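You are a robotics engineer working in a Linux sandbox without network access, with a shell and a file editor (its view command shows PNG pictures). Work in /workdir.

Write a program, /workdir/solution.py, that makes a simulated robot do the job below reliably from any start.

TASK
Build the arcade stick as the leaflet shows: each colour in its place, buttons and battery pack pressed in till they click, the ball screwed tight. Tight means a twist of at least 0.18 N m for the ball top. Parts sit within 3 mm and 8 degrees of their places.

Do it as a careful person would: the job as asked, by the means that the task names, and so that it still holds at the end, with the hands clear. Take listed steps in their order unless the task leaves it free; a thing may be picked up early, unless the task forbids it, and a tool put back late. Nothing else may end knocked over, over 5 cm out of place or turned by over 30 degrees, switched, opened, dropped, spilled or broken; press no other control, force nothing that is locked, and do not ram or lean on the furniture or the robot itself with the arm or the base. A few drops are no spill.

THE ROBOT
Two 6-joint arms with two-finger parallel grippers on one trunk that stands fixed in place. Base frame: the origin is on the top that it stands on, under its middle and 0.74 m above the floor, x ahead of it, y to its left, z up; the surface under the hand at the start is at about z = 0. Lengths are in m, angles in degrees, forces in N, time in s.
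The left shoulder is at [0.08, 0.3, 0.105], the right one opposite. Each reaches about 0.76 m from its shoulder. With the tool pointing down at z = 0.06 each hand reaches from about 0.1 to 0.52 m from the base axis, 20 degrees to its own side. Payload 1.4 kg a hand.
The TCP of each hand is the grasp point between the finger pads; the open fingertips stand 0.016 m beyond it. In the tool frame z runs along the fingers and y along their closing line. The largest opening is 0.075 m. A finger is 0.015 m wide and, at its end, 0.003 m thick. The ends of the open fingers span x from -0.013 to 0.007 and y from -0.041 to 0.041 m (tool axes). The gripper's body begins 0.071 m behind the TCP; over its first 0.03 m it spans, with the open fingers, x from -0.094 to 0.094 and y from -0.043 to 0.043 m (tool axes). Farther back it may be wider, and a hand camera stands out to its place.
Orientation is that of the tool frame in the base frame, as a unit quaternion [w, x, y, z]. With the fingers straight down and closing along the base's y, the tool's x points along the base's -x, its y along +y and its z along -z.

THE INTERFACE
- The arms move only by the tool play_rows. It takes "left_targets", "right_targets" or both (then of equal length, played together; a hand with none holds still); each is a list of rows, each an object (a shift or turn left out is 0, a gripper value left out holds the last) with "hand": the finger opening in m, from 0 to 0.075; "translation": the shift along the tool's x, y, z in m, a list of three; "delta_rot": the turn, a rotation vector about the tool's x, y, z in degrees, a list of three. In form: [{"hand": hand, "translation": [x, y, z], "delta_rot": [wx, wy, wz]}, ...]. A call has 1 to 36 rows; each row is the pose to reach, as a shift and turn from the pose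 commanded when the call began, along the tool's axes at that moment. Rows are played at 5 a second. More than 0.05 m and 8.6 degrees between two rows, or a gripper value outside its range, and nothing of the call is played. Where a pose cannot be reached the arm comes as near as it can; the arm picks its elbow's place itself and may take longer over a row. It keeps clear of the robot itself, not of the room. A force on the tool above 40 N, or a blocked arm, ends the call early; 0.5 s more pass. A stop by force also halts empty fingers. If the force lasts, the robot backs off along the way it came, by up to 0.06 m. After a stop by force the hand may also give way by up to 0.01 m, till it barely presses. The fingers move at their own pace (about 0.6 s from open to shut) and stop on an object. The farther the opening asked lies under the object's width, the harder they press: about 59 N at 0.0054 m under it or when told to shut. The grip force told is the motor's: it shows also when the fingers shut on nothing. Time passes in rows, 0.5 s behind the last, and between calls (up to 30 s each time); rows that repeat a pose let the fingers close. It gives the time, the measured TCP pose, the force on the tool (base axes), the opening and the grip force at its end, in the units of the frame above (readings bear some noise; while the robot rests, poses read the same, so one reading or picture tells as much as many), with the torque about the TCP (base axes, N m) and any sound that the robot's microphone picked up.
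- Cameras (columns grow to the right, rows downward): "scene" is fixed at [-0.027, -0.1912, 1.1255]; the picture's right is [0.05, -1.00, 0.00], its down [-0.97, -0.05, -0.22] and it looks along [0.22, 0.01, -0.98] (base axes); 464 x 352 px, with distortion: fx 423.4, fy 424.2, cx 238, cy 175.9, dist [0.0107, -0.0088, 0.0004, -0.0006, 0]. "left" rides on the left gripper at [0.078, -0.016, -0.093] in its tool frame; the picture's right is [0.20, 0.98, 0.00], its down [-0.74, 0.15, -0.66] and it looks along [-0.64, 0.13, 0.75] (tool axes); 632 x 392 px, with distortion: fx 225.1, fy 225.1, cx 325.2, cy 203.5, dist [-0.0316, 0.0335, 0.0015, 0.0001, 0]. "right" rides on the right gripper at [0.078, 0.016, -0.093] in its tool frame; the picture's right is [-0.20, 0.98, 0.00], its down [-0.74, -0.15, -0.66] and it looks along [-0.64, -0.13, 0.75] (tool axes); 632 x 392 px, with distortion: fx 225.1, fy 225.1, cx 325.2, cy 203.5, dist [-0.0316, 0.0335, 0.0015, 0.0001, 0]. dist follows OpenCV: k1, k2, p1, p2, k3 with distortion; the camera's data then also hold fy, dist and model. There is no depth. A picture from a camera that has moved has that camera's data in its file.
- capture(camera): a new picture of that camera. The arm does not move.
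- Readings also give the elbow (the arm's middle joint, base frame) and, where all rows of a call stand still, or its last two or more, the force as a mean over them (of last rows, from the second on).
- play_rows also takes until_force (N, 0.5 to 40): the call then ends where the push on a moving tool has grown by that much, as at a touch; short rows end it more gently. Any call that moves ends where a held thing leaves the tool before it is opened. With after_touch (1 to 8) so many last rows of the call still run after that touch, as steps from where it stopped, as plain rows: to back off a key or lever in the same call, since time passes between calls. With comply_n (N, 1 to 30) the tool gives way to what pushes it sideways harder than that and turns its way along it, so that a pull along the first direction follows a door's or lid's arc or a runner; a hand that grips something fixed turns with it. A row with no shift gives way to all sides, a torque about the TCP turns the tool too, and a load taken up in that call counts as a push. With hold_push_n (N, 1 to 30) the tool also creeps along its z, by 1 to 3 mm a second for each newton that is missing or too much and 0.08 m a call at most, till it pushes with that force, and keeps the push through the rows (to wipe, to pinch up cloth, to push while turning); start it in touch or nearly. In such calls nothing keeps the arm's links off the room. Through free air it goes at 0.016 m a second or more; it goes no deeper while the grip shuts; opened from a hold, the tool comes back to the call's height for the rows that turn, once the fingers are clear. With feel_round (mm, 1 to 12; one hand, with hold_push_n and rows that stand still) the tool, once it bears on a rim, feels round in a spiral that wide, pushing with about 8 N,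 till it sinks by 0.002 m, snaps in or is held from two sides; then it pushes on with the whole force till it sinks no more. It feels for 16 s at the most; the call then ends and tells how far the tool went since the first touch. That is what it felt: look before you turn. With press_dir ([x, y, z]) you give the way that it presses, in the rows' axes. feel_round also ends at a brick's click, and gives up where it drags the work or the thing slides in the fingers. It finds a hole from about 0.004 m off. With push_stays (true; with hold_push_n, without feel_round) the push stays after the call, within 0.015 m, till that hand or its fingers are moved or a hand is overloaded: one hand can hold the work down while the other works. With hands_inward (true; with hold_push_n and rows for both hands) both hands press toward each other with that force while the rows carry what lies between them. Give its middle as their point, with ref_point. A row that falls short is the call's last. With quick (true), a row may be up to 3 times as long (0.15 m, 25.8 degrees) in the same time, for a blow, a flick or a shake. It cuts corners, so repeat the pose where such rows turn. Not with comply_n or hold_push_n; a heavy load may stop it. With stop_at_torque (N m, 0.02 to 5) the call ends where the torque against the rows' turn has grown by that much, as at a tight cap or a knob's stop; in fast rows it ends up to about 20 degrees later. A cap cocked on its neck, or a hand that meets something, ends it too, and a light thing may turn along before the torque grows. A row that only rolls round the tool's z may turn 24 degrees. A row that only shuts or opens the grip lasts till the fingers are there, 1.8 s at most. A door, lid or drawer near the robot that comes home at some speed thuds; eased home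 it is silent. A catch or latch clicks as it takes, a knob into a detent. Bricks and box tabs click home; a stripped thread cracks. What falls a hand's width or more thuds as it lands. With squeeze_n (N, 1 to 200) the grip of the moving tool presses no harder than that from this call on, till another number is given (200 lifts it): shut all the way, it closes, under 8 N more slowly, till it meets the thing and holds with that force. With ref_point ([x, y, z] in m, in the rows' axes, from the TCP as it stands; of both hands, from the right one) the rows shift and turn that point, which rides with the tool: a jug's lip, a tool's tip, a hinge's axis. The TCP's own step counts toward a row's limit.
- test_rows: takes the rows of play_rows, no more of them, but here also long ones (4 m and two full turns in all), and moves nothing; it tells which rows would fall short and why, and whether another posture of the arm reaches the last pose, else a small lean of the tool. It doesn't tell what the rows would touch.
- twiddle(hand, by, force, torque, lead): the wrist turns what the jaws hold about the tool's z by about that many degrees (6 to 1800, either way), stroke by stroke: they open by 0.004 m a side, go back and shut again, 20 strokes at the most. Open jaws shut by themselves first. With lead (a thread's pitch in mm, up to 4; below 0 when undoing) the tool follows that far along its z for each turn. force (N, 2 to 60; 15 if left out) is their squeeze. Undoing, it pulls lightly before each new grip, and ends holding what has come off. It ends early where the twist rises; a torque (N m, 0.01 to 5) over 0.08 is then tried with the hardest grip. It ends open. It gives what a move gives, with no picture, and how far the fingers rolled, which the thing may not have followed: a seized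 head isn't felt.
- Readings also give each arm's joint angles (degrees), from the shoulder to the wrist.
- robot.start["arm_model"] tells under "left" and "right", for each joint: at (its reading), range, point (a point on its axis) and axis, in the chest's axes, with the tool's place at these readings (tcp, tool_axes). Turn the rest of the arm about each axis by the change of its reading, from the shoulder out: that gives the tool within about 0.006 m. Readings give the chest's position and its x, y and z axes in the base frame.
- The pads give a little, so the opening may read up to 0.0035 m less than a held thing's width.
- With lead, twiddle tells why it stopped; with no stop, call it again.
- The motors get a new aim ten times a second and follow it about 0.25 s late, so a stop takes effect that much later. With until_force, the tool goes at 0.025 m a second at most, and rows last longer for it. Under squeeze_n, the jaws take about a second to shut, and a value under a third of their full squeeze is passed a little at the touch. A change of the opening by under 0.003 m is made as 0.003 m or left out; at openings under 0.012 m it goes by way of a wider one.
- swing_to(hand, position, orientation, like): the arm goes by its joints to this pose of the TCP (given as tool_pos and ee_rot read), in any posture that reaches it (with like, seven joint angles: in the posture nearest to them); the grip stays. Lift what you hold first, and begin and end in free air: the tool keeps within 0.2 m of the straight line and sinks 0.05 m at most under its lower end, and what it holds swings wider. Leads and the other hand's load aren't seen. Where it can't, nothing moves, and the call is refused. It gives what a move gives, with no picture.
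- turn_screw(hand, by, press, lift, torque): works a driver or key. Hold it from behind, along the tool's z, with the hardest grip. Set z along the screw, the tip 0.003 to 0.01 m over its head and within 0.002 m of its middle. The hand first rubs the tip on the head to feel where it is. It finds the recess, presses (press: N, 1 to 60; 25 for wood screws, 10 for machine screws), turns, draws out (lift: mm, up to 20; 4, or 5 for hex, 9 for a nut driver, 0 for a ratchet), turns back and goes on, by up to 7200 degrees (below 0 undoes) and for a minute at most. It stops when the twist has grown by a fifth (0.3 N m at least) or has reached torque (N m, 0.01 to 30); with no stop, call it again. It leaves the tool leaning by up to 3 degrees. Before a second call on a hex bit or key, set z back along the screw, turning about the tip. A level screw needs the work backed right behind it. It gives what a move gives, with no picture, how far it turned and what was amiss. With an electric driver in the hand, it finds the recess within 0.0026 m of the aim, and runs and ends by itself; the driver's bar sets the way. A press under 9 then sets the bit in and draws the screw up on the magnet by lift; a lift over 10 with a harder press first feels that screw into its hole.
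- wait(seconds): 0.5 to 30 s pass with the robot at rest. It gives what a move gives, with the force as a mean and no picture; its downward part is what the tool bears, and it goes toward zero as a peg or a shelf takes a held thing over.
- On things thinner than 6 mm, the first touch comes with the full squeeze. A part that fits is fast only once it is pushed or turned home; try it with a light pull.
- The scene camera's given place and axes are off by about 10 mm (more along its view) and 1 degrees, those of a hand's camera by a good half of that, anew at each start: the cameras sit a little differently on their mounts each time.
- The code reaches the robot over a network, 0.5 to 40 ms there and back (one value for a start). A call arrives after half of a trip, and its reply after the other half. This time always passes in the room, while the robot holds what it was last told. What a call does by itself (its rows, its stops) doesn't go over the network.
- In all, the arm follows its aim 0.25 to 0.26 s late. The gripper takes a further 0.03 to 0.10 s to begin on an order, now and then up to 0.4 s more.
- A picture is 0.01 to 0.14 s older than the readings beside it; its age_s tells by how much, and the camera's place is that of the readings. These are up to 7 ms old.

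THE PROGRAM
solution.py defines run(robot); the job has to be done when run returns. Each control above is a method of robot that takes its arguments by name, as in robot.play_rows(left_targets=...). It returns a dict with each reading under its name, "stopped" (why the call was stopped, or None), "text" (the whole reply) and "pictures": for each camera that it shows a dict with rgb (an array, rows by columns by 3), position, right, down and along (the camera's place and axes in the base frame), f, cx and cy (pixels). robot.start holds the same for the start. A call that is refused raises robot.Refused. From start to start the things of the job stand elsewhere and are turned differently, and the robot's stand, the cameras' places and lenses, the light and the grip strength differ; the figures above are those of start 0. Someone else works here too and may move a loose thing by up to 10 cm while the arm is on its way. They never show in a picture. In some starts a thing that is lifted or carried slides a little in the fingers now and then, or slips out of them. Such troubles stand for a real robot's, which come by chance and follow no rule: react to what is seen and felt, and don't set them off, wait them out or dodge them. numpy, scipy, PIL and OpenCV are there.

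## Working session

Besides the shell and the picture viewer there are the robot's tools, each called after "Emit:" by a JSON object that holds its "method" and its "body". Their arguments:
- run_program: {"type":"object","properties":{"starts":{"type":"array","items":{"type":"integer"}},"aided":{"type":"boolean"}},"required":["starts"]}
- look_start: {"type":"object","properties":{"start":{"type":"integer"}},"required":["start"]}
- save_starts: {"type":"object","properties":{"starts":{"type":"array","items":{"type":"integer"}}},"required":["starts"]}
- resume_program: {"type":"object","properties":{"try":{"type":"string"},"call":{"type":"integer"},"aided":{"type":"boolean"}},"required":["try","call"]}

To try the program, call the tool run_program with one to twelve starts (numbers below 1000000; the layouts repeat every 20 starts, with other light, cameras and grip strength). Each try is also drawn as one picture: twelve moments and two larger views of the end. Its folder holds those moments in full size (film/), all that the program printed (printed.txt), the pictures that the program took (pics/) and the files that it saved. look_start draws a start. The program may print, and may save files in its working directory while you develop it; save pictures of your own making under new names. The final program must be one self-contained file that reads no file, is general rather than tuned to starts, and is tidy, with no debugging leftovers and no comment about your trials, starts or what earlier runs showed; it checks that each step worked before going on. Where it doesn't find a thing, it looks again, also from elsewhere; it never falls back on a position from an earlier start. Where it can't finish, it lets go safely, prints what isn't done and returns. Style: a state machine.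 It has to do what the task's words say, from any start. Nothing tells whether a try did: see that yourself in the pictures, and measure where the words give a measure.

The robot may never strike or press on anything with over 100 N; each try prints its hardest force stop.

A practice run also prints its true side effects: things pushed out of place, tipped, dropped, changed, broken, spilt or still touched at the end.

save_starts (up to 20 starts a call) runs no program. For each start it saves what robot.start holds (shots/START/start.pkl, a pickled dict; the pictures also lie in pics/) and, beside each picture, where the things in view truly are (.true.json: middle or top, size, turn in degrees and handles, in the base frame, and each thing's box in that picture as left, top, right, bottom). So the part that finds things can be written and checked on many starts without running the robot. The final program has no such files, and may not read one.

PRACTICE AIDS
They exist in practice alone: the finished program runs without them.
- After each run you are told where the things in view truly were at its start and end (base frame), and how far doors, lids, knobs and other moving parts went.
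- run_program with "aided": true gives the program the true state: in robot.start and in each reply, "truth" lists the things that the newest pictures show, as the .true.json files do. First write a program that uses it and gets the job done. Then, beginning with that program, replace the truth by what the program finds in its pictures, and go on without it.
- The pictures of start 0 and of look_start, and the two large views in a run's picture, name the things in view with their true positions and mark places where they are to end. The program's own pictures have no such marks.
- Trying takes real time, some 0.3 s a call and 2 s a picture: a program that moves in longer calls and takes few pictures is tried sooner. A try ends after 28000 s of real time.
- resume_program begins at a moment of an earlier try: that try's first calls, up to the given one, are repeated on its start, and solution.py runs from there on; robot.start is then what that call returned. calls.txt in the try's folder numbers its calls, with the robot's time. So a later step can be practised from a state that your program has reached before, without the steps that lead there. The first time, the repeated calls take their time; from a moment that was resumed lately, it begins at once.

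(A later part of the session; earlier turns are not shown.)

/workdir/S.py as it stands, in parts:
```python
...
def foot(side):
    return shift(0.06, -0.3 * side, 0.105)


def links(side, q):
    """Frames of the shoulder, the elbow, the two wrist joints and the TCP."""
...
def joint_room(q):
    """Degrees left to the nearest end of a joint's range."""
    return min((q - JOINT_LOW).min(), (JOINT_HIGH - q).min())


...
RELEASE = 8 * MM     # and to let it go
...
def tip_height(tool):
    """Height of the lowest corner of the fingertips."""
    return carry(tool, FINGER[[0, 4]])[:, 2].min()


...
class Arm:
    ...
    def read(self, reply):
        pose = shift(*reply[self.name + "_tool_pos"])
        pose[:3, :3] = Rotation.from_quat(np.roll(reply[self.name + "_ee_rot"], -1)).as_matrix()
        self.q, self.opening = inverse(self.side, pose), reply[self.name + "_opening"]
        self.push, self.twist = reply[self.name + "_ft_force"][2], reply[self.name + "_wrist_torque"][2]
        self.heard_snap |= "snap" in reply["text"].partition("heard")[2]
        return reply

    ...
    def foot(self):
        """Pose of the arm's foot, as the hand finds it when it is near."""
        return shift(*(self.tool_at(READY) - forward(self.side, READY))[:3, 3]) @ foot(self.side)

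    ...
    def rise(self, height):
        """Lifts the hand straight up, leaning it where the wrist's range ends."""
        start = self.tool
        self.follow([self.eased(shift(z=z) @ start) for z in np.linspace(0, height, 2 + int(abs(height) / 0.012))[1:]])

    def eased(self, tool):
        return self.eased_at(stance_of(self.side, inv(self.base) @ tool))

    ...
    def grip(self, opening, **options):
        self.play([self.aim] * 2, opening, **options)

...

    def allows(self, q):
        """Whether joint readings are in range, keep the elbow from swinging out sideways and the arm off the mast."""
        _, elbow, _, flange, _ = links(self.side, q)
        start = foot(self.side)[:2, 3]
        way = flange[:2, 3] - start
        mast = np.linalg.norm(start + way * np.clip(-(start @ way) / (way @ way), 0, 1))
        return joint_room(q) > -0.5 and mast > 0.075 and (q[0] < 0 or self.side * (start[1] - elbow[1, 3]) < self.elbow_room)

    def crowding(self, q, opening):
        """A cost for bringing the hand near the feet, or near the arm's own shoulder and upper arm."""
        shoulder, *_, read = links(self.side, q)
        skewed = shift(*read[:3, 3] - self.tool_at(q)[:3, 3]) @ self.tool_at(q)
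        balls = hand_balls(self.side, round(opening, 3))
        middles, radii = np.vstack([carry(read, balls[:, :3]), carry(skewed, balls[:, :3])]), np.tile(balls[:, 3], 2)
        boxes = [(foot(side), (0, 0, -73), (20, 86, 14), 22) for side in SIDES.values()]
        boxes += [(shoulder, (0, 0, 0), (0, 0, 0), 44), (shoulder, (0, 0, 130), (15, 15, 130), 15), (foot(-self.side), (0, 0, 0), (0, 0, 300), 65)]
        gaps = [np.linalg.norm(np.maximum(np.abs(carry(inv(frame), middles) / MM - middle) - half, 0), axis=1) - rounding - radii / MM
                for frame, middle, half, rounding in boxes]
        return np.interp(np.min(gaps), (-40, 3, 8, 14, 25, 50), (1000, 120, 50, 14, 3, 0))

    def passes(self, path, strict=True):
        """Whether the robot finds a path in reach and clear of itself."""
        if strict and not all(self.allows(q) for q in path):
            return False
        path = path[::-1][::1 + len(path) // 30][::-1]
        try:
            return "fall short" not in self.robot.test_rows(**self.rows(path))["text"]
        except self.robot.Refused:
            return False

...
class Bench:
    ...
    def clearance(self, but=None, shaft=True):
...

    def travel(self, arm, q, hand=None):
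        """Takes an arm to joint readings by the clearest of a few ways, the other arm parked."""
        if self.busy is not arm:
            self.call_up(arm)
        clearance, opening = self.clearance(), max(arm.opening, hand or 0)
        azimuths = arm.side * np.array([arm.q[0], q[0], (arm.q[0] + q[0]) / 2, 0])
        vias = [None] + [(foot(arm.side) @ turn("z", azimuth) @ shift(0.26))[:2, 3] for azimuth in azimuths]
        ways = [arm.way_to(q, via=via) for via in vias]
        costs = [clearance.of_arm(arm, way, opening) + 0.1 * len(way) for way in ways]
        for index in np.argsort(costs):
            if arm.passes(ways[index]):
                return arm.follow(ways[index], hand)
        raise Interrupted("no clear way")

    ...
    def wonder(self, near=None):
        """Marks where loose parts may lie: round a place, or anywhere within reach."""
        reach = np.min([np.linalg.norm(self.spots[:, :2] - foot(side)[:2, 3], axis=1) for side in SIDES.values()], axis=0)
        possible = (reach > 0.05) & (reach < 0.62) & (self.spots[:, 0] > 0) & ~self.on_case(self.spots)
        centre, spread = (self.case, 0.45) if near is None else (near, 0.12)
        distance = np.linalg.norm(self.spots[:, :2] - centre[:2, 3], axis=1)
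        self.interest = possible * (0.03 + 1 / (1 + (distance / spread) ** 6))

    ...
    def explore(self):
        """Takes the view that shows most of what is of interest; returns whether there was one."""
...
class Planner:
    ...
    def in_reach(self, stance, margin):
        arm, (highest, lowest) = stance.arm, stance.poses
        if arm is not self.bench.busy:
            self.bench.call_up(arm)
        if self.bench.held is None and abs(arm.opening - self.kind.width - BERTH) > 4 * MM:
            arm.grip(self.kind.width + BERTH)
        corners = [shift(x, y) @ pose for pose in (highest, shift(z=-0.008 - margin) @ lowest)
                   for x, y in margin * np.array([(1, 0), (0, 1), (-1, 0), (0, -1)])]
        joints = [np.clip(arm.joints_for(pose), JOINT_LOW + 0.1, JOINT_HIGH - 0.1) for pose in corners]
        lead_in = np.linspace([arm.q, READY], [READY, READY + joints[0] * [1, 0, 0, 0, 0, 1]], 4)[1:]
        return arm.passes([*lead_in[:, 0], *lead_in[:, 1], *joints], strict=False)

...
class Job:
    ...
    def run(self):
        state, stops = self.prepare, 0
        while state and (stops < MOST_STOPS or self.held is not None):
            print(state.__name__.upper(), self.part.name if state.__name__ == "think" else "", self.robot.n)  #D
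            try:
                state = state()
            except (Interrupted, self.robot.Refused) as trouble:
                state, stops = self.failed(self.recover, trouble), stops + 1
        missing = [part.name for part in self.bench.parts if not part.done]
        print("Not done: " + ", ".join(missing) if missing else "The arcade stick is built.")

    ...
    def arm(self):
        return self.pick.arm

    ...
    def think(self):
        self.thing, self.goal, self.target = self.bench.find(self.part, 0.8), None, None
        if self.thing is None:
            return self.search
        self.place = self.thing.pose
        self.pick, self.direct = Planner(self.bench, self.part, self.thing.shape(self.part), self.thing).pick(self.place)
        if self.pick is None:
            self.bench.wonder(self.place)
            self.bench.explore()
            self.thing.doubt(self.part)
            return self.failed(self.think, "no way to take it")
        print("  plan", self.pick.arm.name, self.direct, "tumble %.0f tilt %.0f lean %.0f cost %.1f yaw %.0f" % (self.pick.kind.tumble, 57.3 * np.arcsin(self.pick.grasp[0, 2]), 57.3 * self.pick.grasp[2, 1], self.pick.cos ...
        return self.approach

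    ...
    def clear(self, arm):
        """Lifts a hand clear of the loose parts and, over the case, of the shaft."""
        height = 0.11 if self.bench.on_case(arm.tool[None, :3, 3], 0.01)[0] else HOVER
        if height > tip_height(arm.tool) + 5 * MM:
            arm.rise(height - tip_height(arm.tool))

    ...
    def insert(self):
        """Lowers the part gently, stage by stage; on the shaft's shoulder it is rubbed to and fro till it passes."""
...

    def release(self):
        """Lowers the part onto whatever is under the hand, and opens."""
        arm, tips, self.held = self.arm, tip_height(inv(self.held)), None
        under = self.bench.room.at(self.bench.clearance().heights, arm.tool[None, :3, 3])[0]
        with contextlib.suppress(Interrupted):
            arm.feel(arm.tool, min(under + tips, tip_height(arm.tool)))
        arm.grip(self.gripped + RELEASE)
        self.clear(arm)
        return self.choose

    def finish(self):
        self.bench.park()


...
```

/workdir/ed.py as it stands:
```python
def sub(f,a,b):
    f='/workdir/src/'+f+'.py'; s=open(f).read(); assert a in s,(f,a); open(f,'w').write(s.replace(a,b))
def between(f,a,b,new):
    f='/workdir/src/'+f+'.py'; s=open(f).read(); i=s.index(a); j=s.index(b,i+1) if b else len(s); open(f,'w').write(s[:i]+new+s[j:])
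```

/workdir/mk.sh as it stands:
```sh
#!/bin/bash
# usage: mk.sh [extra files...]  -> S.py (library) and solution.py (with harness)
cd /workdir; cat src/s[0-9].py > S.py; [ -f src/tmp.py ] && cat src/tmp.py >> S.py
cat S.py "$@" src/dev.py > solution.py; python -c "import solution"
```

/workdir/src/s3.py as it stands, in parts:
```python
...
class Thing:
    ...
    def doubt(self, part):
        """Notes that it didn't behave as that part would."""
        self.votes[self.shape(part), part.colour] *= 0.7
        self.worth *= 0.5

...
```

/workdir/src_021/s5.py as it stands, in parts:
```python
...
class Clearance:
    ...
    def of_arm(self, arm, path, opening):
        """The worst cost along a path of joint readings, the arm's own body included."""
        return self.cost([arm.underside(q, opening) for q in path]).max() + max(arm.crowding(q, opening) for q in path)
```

```bash
cd /workdir && sed -n 250,500p src/s3.py; cat ed.py
```

```text
def part_model(kind, tone=ANY):
    """A part's silhouette and the edges within it."""
    spacing = min(2 * MM, kind.radius / 7)
    creases = [loop(crease, spacing, ANY) for crease in kind.creases]

    def model(pose):
        outline = np.vstack([silhouette(pose, piece, spacing, ANY) for piece in kind.pieces] + creases)
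        eye = inv(pose)[:3, 3]
        outline = outline[~kind.hides(outline[:, 0], eye)]
        across = np.cross(outline[:, 1], eye - outline[:, 0])
        across *= (1.2 * MM * np.sign((across * outline[:, 2]).sum(1)) / np.linalg.norm(across, axis=1))[:, None]
        beyond = outline[:, 0] + across + 0.5 * (outline[:, 0] - eye)
        outline[~kind.hides(beyond, eye), 3] = tone
        return outline, []

    return model


def case_model(parts):
    """The panel's rim, its open holes and the coloured parts that sit in it."""
    rim = loop(PANEL, 8 * MM, NOT_RED)
    holes, seated = [], []
    for part in parts:
        if part.placed:
            pieces = part.kind.pieces[1:] if part.kind in HOLES else part.kind.pieces
            seated += [(carry(part.home, piece), part.colour) for piece in pieces]
        elif part.kind in HOLES:
            holes.append(loop(HOLES[part.kind] + np.r_[part.home[:2, 3], 0], 4 * MM, DARK))

    def model(pose):
        lower = rim.copy()
        facing = np.cross(rim[:, 1], inv(pose)[:3, 3] - rim[:, 0])[:, 2] < 0
        lower[facing, 0, 2] -= PANEL_THICKNESS
        bright = [silhouette(pose, piece, 5 * MM, np.array(TONES[colour])) for piece, colour in seated if colour not in ("black", "grey")]
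        return np.vstack([lower] + holes + bright), [piece for piece, _ in seated] + [SHAFT_BODY]

    return model


def fit_mount(side, views):
    """Pose of a hand's camera in its tool frame, from the fingers in pictures given with their openings."""
    sights = [(view, finger_model(side, opening)) for view, opening in views]
    for view, _ in views:
        view.hidden[:] = 0
    nominal = inv(camera_mount(side))
    starts = likely_poses(sights[:4], nominal, [0.018] * 3 + [0] * 3, [21] * 3 + [1] * 3, 3, 4)
    fits = [fit_outline(sights, nominal, [0.01] * 3 + [0.25] * 3, (6, 4, 3, 2), start) for start in starts]
    return max(fits, key=lambda fit: fit.hits)


def fit_case(view, parts, case, wide):
    """Pose of the case in a hand's view, looked for close to the expected one or widely round it."""
    sights, expected = [(view, case_model(parts))], inv(view.pose) @ case
    leeway = [0.03] * 3 + [4] * 3
    if not wide:
        return fit_outline(sights, expected, leeway, (10, 6, 4, 2.5, 2))
    starts = likely_poses(sights, expected, [0.05, 0.05, 0.015, 0, 0, 9], [21, 21, 3, 1, 1, 7], 5, 6)
    fits = [fit_outline(sights, expected, leeway, (16, 12, 9, 6, 4, 2.5, 2), start) for start in starts]
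    return max(fits, key=lambda fit: fit.hits)


@dataclass(eq=False)
class Sighting:
    kind: Kind
    colour: str
    pose: np.ndarray
    score: float      # how well the part explains the picture, from 0 to 1
    eye: np.ndarray   # place of the camera

    @property
    def worth(self):
        return self.score / (0.1 + np.linalg.norm(self.eye - self.pose[:3, 3]))

    @property
    def vote(self):
        """Near views and those from the side tell shapes apart best."""
        way = self.eye - self.pose[:3, 3]
        return self.score * (way[:2] @ way[:2] + 0.05 * way[2] ** 2) / (way @ way) ** 2


class Thing:
    """A loose part, taken for what its sightings vote for."""

    def __init__(self, rivals):
        self.votes, self.sightings = collections.Counter(), {}
        self.add(rivals)

    def add(self, rivals):
        for seen in rivals:
            key = seen.kind, seen.colour
            self.votes[key] += seen.vote
            if seen.worth >= 0.9 * self.sightings.get(key, seen).worth:
                self.sightings[key] = seen
        best = self.sightings[max(self.votes, key=self.votes.get)]
        self.kind, self.colour, self.pose, self.worth = best.kind, best.colour, best.pose, best.worth

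    def shape(self, part):
        """The part's shape, upright or toppled, that it is most like."""
        return max(part.shapes, key=lambda shape: self.votes[shape, part.colour])

    def doubt(self, part):
        """Notes that it didn't behave as that part would."""
        self.votes[self.shape(part), part.colour] *= 0.7
        self.worth *= 0.5

    def likeness(self, part):
        return self.votes[self.shape(part), part.colour] / max(self.votes.values())


def family(colour):
    return colour if colour in HUES else "plain"


def judge(view, kind, colour, fit, least_shown=0.7):
    """How well a fitted part explains the picture, from 0 to 1, and the share of wood round it."""
    mask = view.covered([carry(fit.pose, piece) for piece in kind.pieces])
    shown = view.hidden == 0
    inside, ring = (cv2.erode(mask, disc(2)) > 0) & shown, (cv2.dilate(mask, disc(5)) > cv2.dilate(mask, disc(2))) & shown & ~view.case
    if inside.sum() < 15 or ring.sum() < 15 or fit.hits < 10:
        return 0.0, 0.0
    if mask[[0, -1]].any() or mask[:, [0, -1]].any() or shown[mask > 0].mean() < least_shown:
        return 0.0, 0.0
    low, high = SHADES.get(colour, (0, 9))
    fill = view.colours[family(colour)][inside].mean() * (low < np.percentile(view.rgb[inside, 1], 70) < high)
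    return fit.share * min(1, fill / 0.6), view.colours["wood"][ring].mean()


def fit_standing(view, kind, model, expected, reaches, rise):
    """Fits a part that stands near a pose in the camera's frame, its height in doubt by the given rise."""
    return fit_outline([(view, model)], expected, [0.01, 0.01, rise, 0.01, 0.01, 0.01 if kind.symmetry == ROUND else 15], reaches)


def locate(view, kind, colour, place, span, least=0.35):
    """Pose of a part that stands within a span of a place and at its height, or None."""
    count, fits = 1 + 2 * round(span / (2 * MM)), []
    for model in (part_model(kind, TONES[colour]), part_model(kind)):
        starts = likely_poses([(view, model)], inv(view.pose) @ place, [span, span, 0, 0, 0, 16],
                              [count, count, 1, 1, 1, 1 if kind.symmetry == ROUND else 9], 2.5, 3)
        fits += [fit_standing(view, kind, model, start, (4, 3, 2), 1e-4) for start in starts]
    scores = [judge(view, kind, colour, fit, 0.25)[0] for fit in fits]
    best = max(range(len(fits)), key=lambda index: scores[index] * fits[index].hits)
    print("   locate", np.round(scores, 2), [fit.hits for fit in fits], mm((view.pose @ fits[best].pose - place)[:3, 3]))  #D
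    return level(view.pose @ fits[best].pose, place[2, 3]) if scores[best] > least else None


def fit_held(view, kind, expected):
    """Pose in the camera's frame of a part between the fingers, which may have slid along them or pivoted."""
    sights, pivot = [(view, part_model(kind))], shift(z=kind.waist)
    firm, slid, pivoted = ([x, 0.0005, z, 0.3, tilt, 0.3] for x, z, tilt in ((0.004, 0.0005, 0.5), (0.01, 0.005, 0.5), (0.01, 0.005, 8)))
    guesses = [(1.0, expected, firm, 0), (0.75, expected, slid, 0.008)]
    if kind in (BIG_BUTTON, PACK):
        guesses += [(0.65, expected @ pivot @ turn("y", tilt) @ inv(pivot), pivoted, 0.008) for tilt in (-36, -24, -12, 12, 24, 36)]
    fits = [(trust, fit_outline(sights, pose, leeway, (4, 3, 2), start)) for trust, pose, leeway, drop in guesses
            for start in likely_poses(sights, pose, [0.008, 0, drop, 0, 0, 0], [11, 1, 9 if drop else 1, 1, 1, 1], 2, 2)]
    return max(fits, key=lambda pair: pair[0] * pair[1].hits * pair[1].share)[1]


def blobs(view, colour):
    """Middles and areas of the patches of a colour beside the case."""
    own, found = view.colours[family(colour)] & (view.hidden == 0) & ~view.case, []
    for low, high in {(0, 9), {"white": (0.8, 9), "black": (0, 0.3)}.get(colour, (0, 9))}:
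        mask = cv2.morphologyEx((own & (view.rgb[..., 1] > low) & (view.rgb[..., 1] < high)).astype(np.uint8), cv2.MORPH_CLOSE, disc(2))
        _, _, stats, middles = cv2.connectedComponentsWithStats(cv2.morphologyEx(mask, cv2.MORPH_OPEN, disc(2)))
        found += [(middle, area) for middle, area in zip(middles[1:], stats[1:, cv2.CC_STAT_AREA])
                  if all(np.linalg.norm(middle - other) > 2 for other, _ in found)]
    return found


def detect(view, wanted):
    """For each thing on the table, sightings of the wanted (kind, colour) pairs that it may be, best first."""
    sightings = [explain(view, kind, colour, *blob) for kind, colour in wanted for blob in blobs(view, colour)]
    found = []
    for seen in sorted(filter(None, sightings), key=lambda seen: -seen.score):
        rivals = next((rivals for rivals in found if is_same(rivals[0], seen, view)), None)
        if rivals is None and seen.score > 0.45:
            found.append([seen])
        elif rivals and all((rival.kind, rival.colour) != (seen.kind, seen.colour) for rival in rivals):
            rivals.append(seen)
    return found


def is_same(one, other, view):
    """Whether two sightings of like colour fall together, on the table or along the line of sight."""
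    first, second = (carry(inv(view.pose) @ seen.pose, np.array([0, 0, seen.kind.height / 2])) for seen in (one, other))
    aside = np.linalg.norm(np.cross(first, second)) / np.linalg.norm(first)
    near = apart(one.pose, other.pose) < 0.02 or (aside < 0.012 and apart(one.pose, other.pose) < 0.06)
    return near and family(one.colour) == family(other.colour)


def explain(view, kind, colour, middle, area):
    """The sighting of a part that best explains a blob, or None."""
    place = view.on_level(middle, 0.55 * kind.height)
    if place is None or np.linalg.norm(place - view.pose[:3, 3]) > 0.45:
        return None
    tries = []
    for yaw in range(0, kind.symmetry, 30):
        pose = shift(*place[:2]) @ turn("z", yaw)
        size = view.covered([carry(inv(view.pose) @ pose, piece) for piece in kind.pieces]).sum()
        if 0.3 < area / (1 + size) < 1.5:
            reaches = (12, 8, 5, 3, 2) if size > 2000 else (8, 5, 3, 2)
            fit = fit_standing(view, kind, part_model(kind, TONES[colour]), inv(view.pose) @ pose, reaches, 2 * MM)
            score, wood = judge(view, kind, colour, fit)
            pose = view.pose @ fit.pose
            score *= min(1, wood / (0.4 if colour in HUES else 0.6)) * (abs(pose[2, 3]) < 0.01) * (0.75 if kind is BALL else 1)
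            score *= min(1, 2 * fit.hits / len(part_model(kind)(fit.pose)[0])) if score else 0
            tries.append(Sighting(kind, colour, pose, score, view.pose[:3, 3]))
    return max(tries, key=lambda seen: seen.score, default=None)


def is_gone(view, thing):
    """Whether a view shows bare table where a part was seen."""
    pose = inv(view.pose) @ thing.pose
    mask = view.covered([carry(pose, piece) for piece in thing.kind.pieces], 3) > 0
    if np.linalg.norm(pose[:3, 3]) > 0.35 or mask[[0, -1]].any() or mask[:, [0, -1]].any() or not mask.any():
        return False
    return (view.colours["wood"] & (view.hidden == 0))[mask].mean() > 0.85


def find_stray(view, case, parts, part):
    """Pose of a patch of a part's colour on the panel, its x along the patch, or None."""
    pose, shade = inv(view.pose) @ case, view.rgb[..., 1]
    seated = [carry(pose @ other.home, piece) for other in parts if other.placed for piece in other.kind.pieces]
    holes = [carry(pose, HOLES[other.kind] + np.r_[other.home[:2, 3], 0]) for other in parts if other.kind in HOLES]
    panel = cv2.erode(view.covered([carry(pose, PANEL)]), disc(2)) > (view.covered(seated + [carry(pose, SHAFT_BODY)], 3) | view.hidden)
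    bare = panel & (view.covered(holes, 2) == 0)
    if bare.sum() < 500:
        return None
    sheen = cv2.medianBlur(np.clip(100 * np.where(bare, shade, np.median(shade[bare])), 1, 255).astype(np.uint8), 101) / 100
    low, high = {"white": (2, 99), "grey": (1.4, 99), "black": (0, 0.6)}.get(part.colour, (0, 99))
    own = (panel & view.colours[family(part.colour)] & (shade > low * sheen) & (shade < high * sheen)).astype(np.uint8)
    _, labels = cv2.connectedComponents(cv2.morphologyEx(cv2.morphologyEx(own, cv2.MORPH_CLOSE, disc(1)), cv2.MORPH_OPEN, disc(2)))
    areas = np.bincount(labels[bare & (labels > 0)], minlength=1)
    for label in np.argsort(-areas)[:min(3, np.count_nonzero(areas))]:
        points = [view.on_level(pixel, case[2, 3] + 0.4 * part.kind.height) for pixel in np.argwhere(labels == label)[::7, ::-1]]
        points = np.array([point for point in points if point is not None])
        if len(points) > 5:
            _, spreads, axes = np.linalg.svd(points - points.mean(0), full_matrices=False)
            place = shift(*points.mean(0)[:2], case[2, 3]) @ turn("z", np.degrees(np.arctan2(axes[0, 1], axes[0, 0])))
            size = view.covered([carry(inv(view.pose) @ place, piece) for piece in part.kind.pieces]).sum()
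            print("   stray", mm(place[:3, 3]), areas[label], size, spreads)  #D
            if areas[label] > 0.08 * size and 0.25 * size < (labels == label).sum() < 1.6 * size and spreads[1] > 0.28 * spreads[0]:
                return place
    return None
def sub(f,a,b):
    f='/workdir/src/'+f+'.py'; s=open(f).read(); assert a in s,(f,a); open(f,'w').write(s.replace(a,b))
def between(f,a,b,new):
    f='/workdir/src/'+f+'.py'; s=open(f).read(); i=s.index(a); j=s.index(b,i+1) if b else len(s); open(f,'w').write(s[:i]+new+s[j:])
```

```bash
cd /workdir && cat > /tmp/e.py <<'EOF'
import sys; sys.path.insert(0,'/workdir')
from ed import *
between('s4','    def allows(self, q):','    def crowding(','''    def overreach(self, q):
        """How much too far the elbow swings out sideways, or the arm toward the mast, at joint readings."""
        _, elbow, _, flange, _ = links(self.side, q)
        start = foot(self.side)[:2, 3]
        way = flange[:2, 3] - start
        mast = np.linalg.norm(start + way * np.clip(-(start @ way) / (way @ way), 0, 1))
        swing = self.side * (start[1] - elbow[1, 3]) if q[0] > 0 else 0
        return max(0, 0.075 - mast, swing - self.elbow_room) if joint_room(q) > -0.5 else np.inf

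    def allows(self, q):
        return self.overreach(q) == 0

''')
sub('s4','''    def passes(self, path, strict=True):
        """Whether the robot finds a path in reach and clear of itself."""
        if strict and not all(self.allows(q) for q in path):
            return False
''','''    def passes(self, path):
        """Whether the robot finds a path in reach and clear of itself."""
''')
sub('s7',', *joints], strict=False)',', *joints])')
sub('s5','''        costs = [clearance.of_arm(arm, way, opening) + 0.1 * len(way) for way in ways]
        for index in np.argsort(costs):
            if arm.passes(ways[index]):
''','''        overreaches = [max(map(arm.overreach, way)) for way in ways]
        costs = [clearance.of_arm(arm, way, opening) + 0.1 * len(way) + 5000 * over for way, over in zip(ways, overreaches)]
        for index in np.argsort(costs):
            if overreaches[index] < 0.025 and arm.passes(ways[index]):
''') if 'def travel' in open('/workdir/src/s5.py').read() else sub('s6','''        costs = [clearance.of_arm(arm, way, opening) + 0.1 * len(way) for way in ways]
        for index in np.argsort(costs):
            if arm.passes(ways[index]):
''','''        overreaches = [max(map(arm.overreach, way)) for way in ways]
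        costs = [clearance.of_arm(arm, way, opening) + 0.1 * len(way) + 5000 * over for way, over in zip(ways, overreaches)]
        for index in np.argsort(costs):
            if overreaches[index] < 0.025 and arm.passes(ways[index]):
''')
between('s8','    def release(self):','    def finish(','''    def release(self):
        """Lowers the part onto whatever is under the hand, and opens."""
        arm, self.held = self.arm, None
        with contextlib.suppress(Interrupted):
            arm.descend()
        arm.grip(self.gripped + RELEASE)
        self.clear(arm)
        return self.choose

''')
sub('s4','''    def eased(self, tool):''','''    def descend(self):
        """Lowers the hand in short steps till it rests on something."""
        for _ in range(25):
            height = tip_height(self.tool)
            self.rise(-0.01)
            if tip_height(self.tool) > height - 0.004:
                return

    def eased(self, tool):''')
sub('s8','''            self.bench.wonder(self.place)
            self.bench.explore()
            self.thing.doubt(self.part)
''','''            self.bench.wonder(None if self.part.failures % 2 else self.place)
            for _ in range(1 + self.part.failures // 2 % 4):
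                self.bench.explore()
            self.thing.doubt(self.part)
''')
sub('s8','''            except (Interrupted, self.robot.Refused) as trouble:
''','''            except (Interrupted, self.robot.Refused, ValueError, cv2.error) as trouble:
                if not isinstance(trouble, Interrupted): print("!! EXCEPTION", traceback.format_exc())  #D
''')
EOF
python /tmp/e.py && grep -n "passes(" src/s*.py && ./mk.sh
```

```text
src/s4.py:239:    def passes(self, path):
src/s6.py:88:            if overreaches[index] < 0.025 and arm.passes(ways[index]):
src/s7.py:95:        return arm.passes([*lead_in[:, 0], *lead_in[:, 1], *joints])
src/s8.py:400:            while yaws and not arm.passes([self.on_shaft(to, 8 * MM) for to in yaws]):
```

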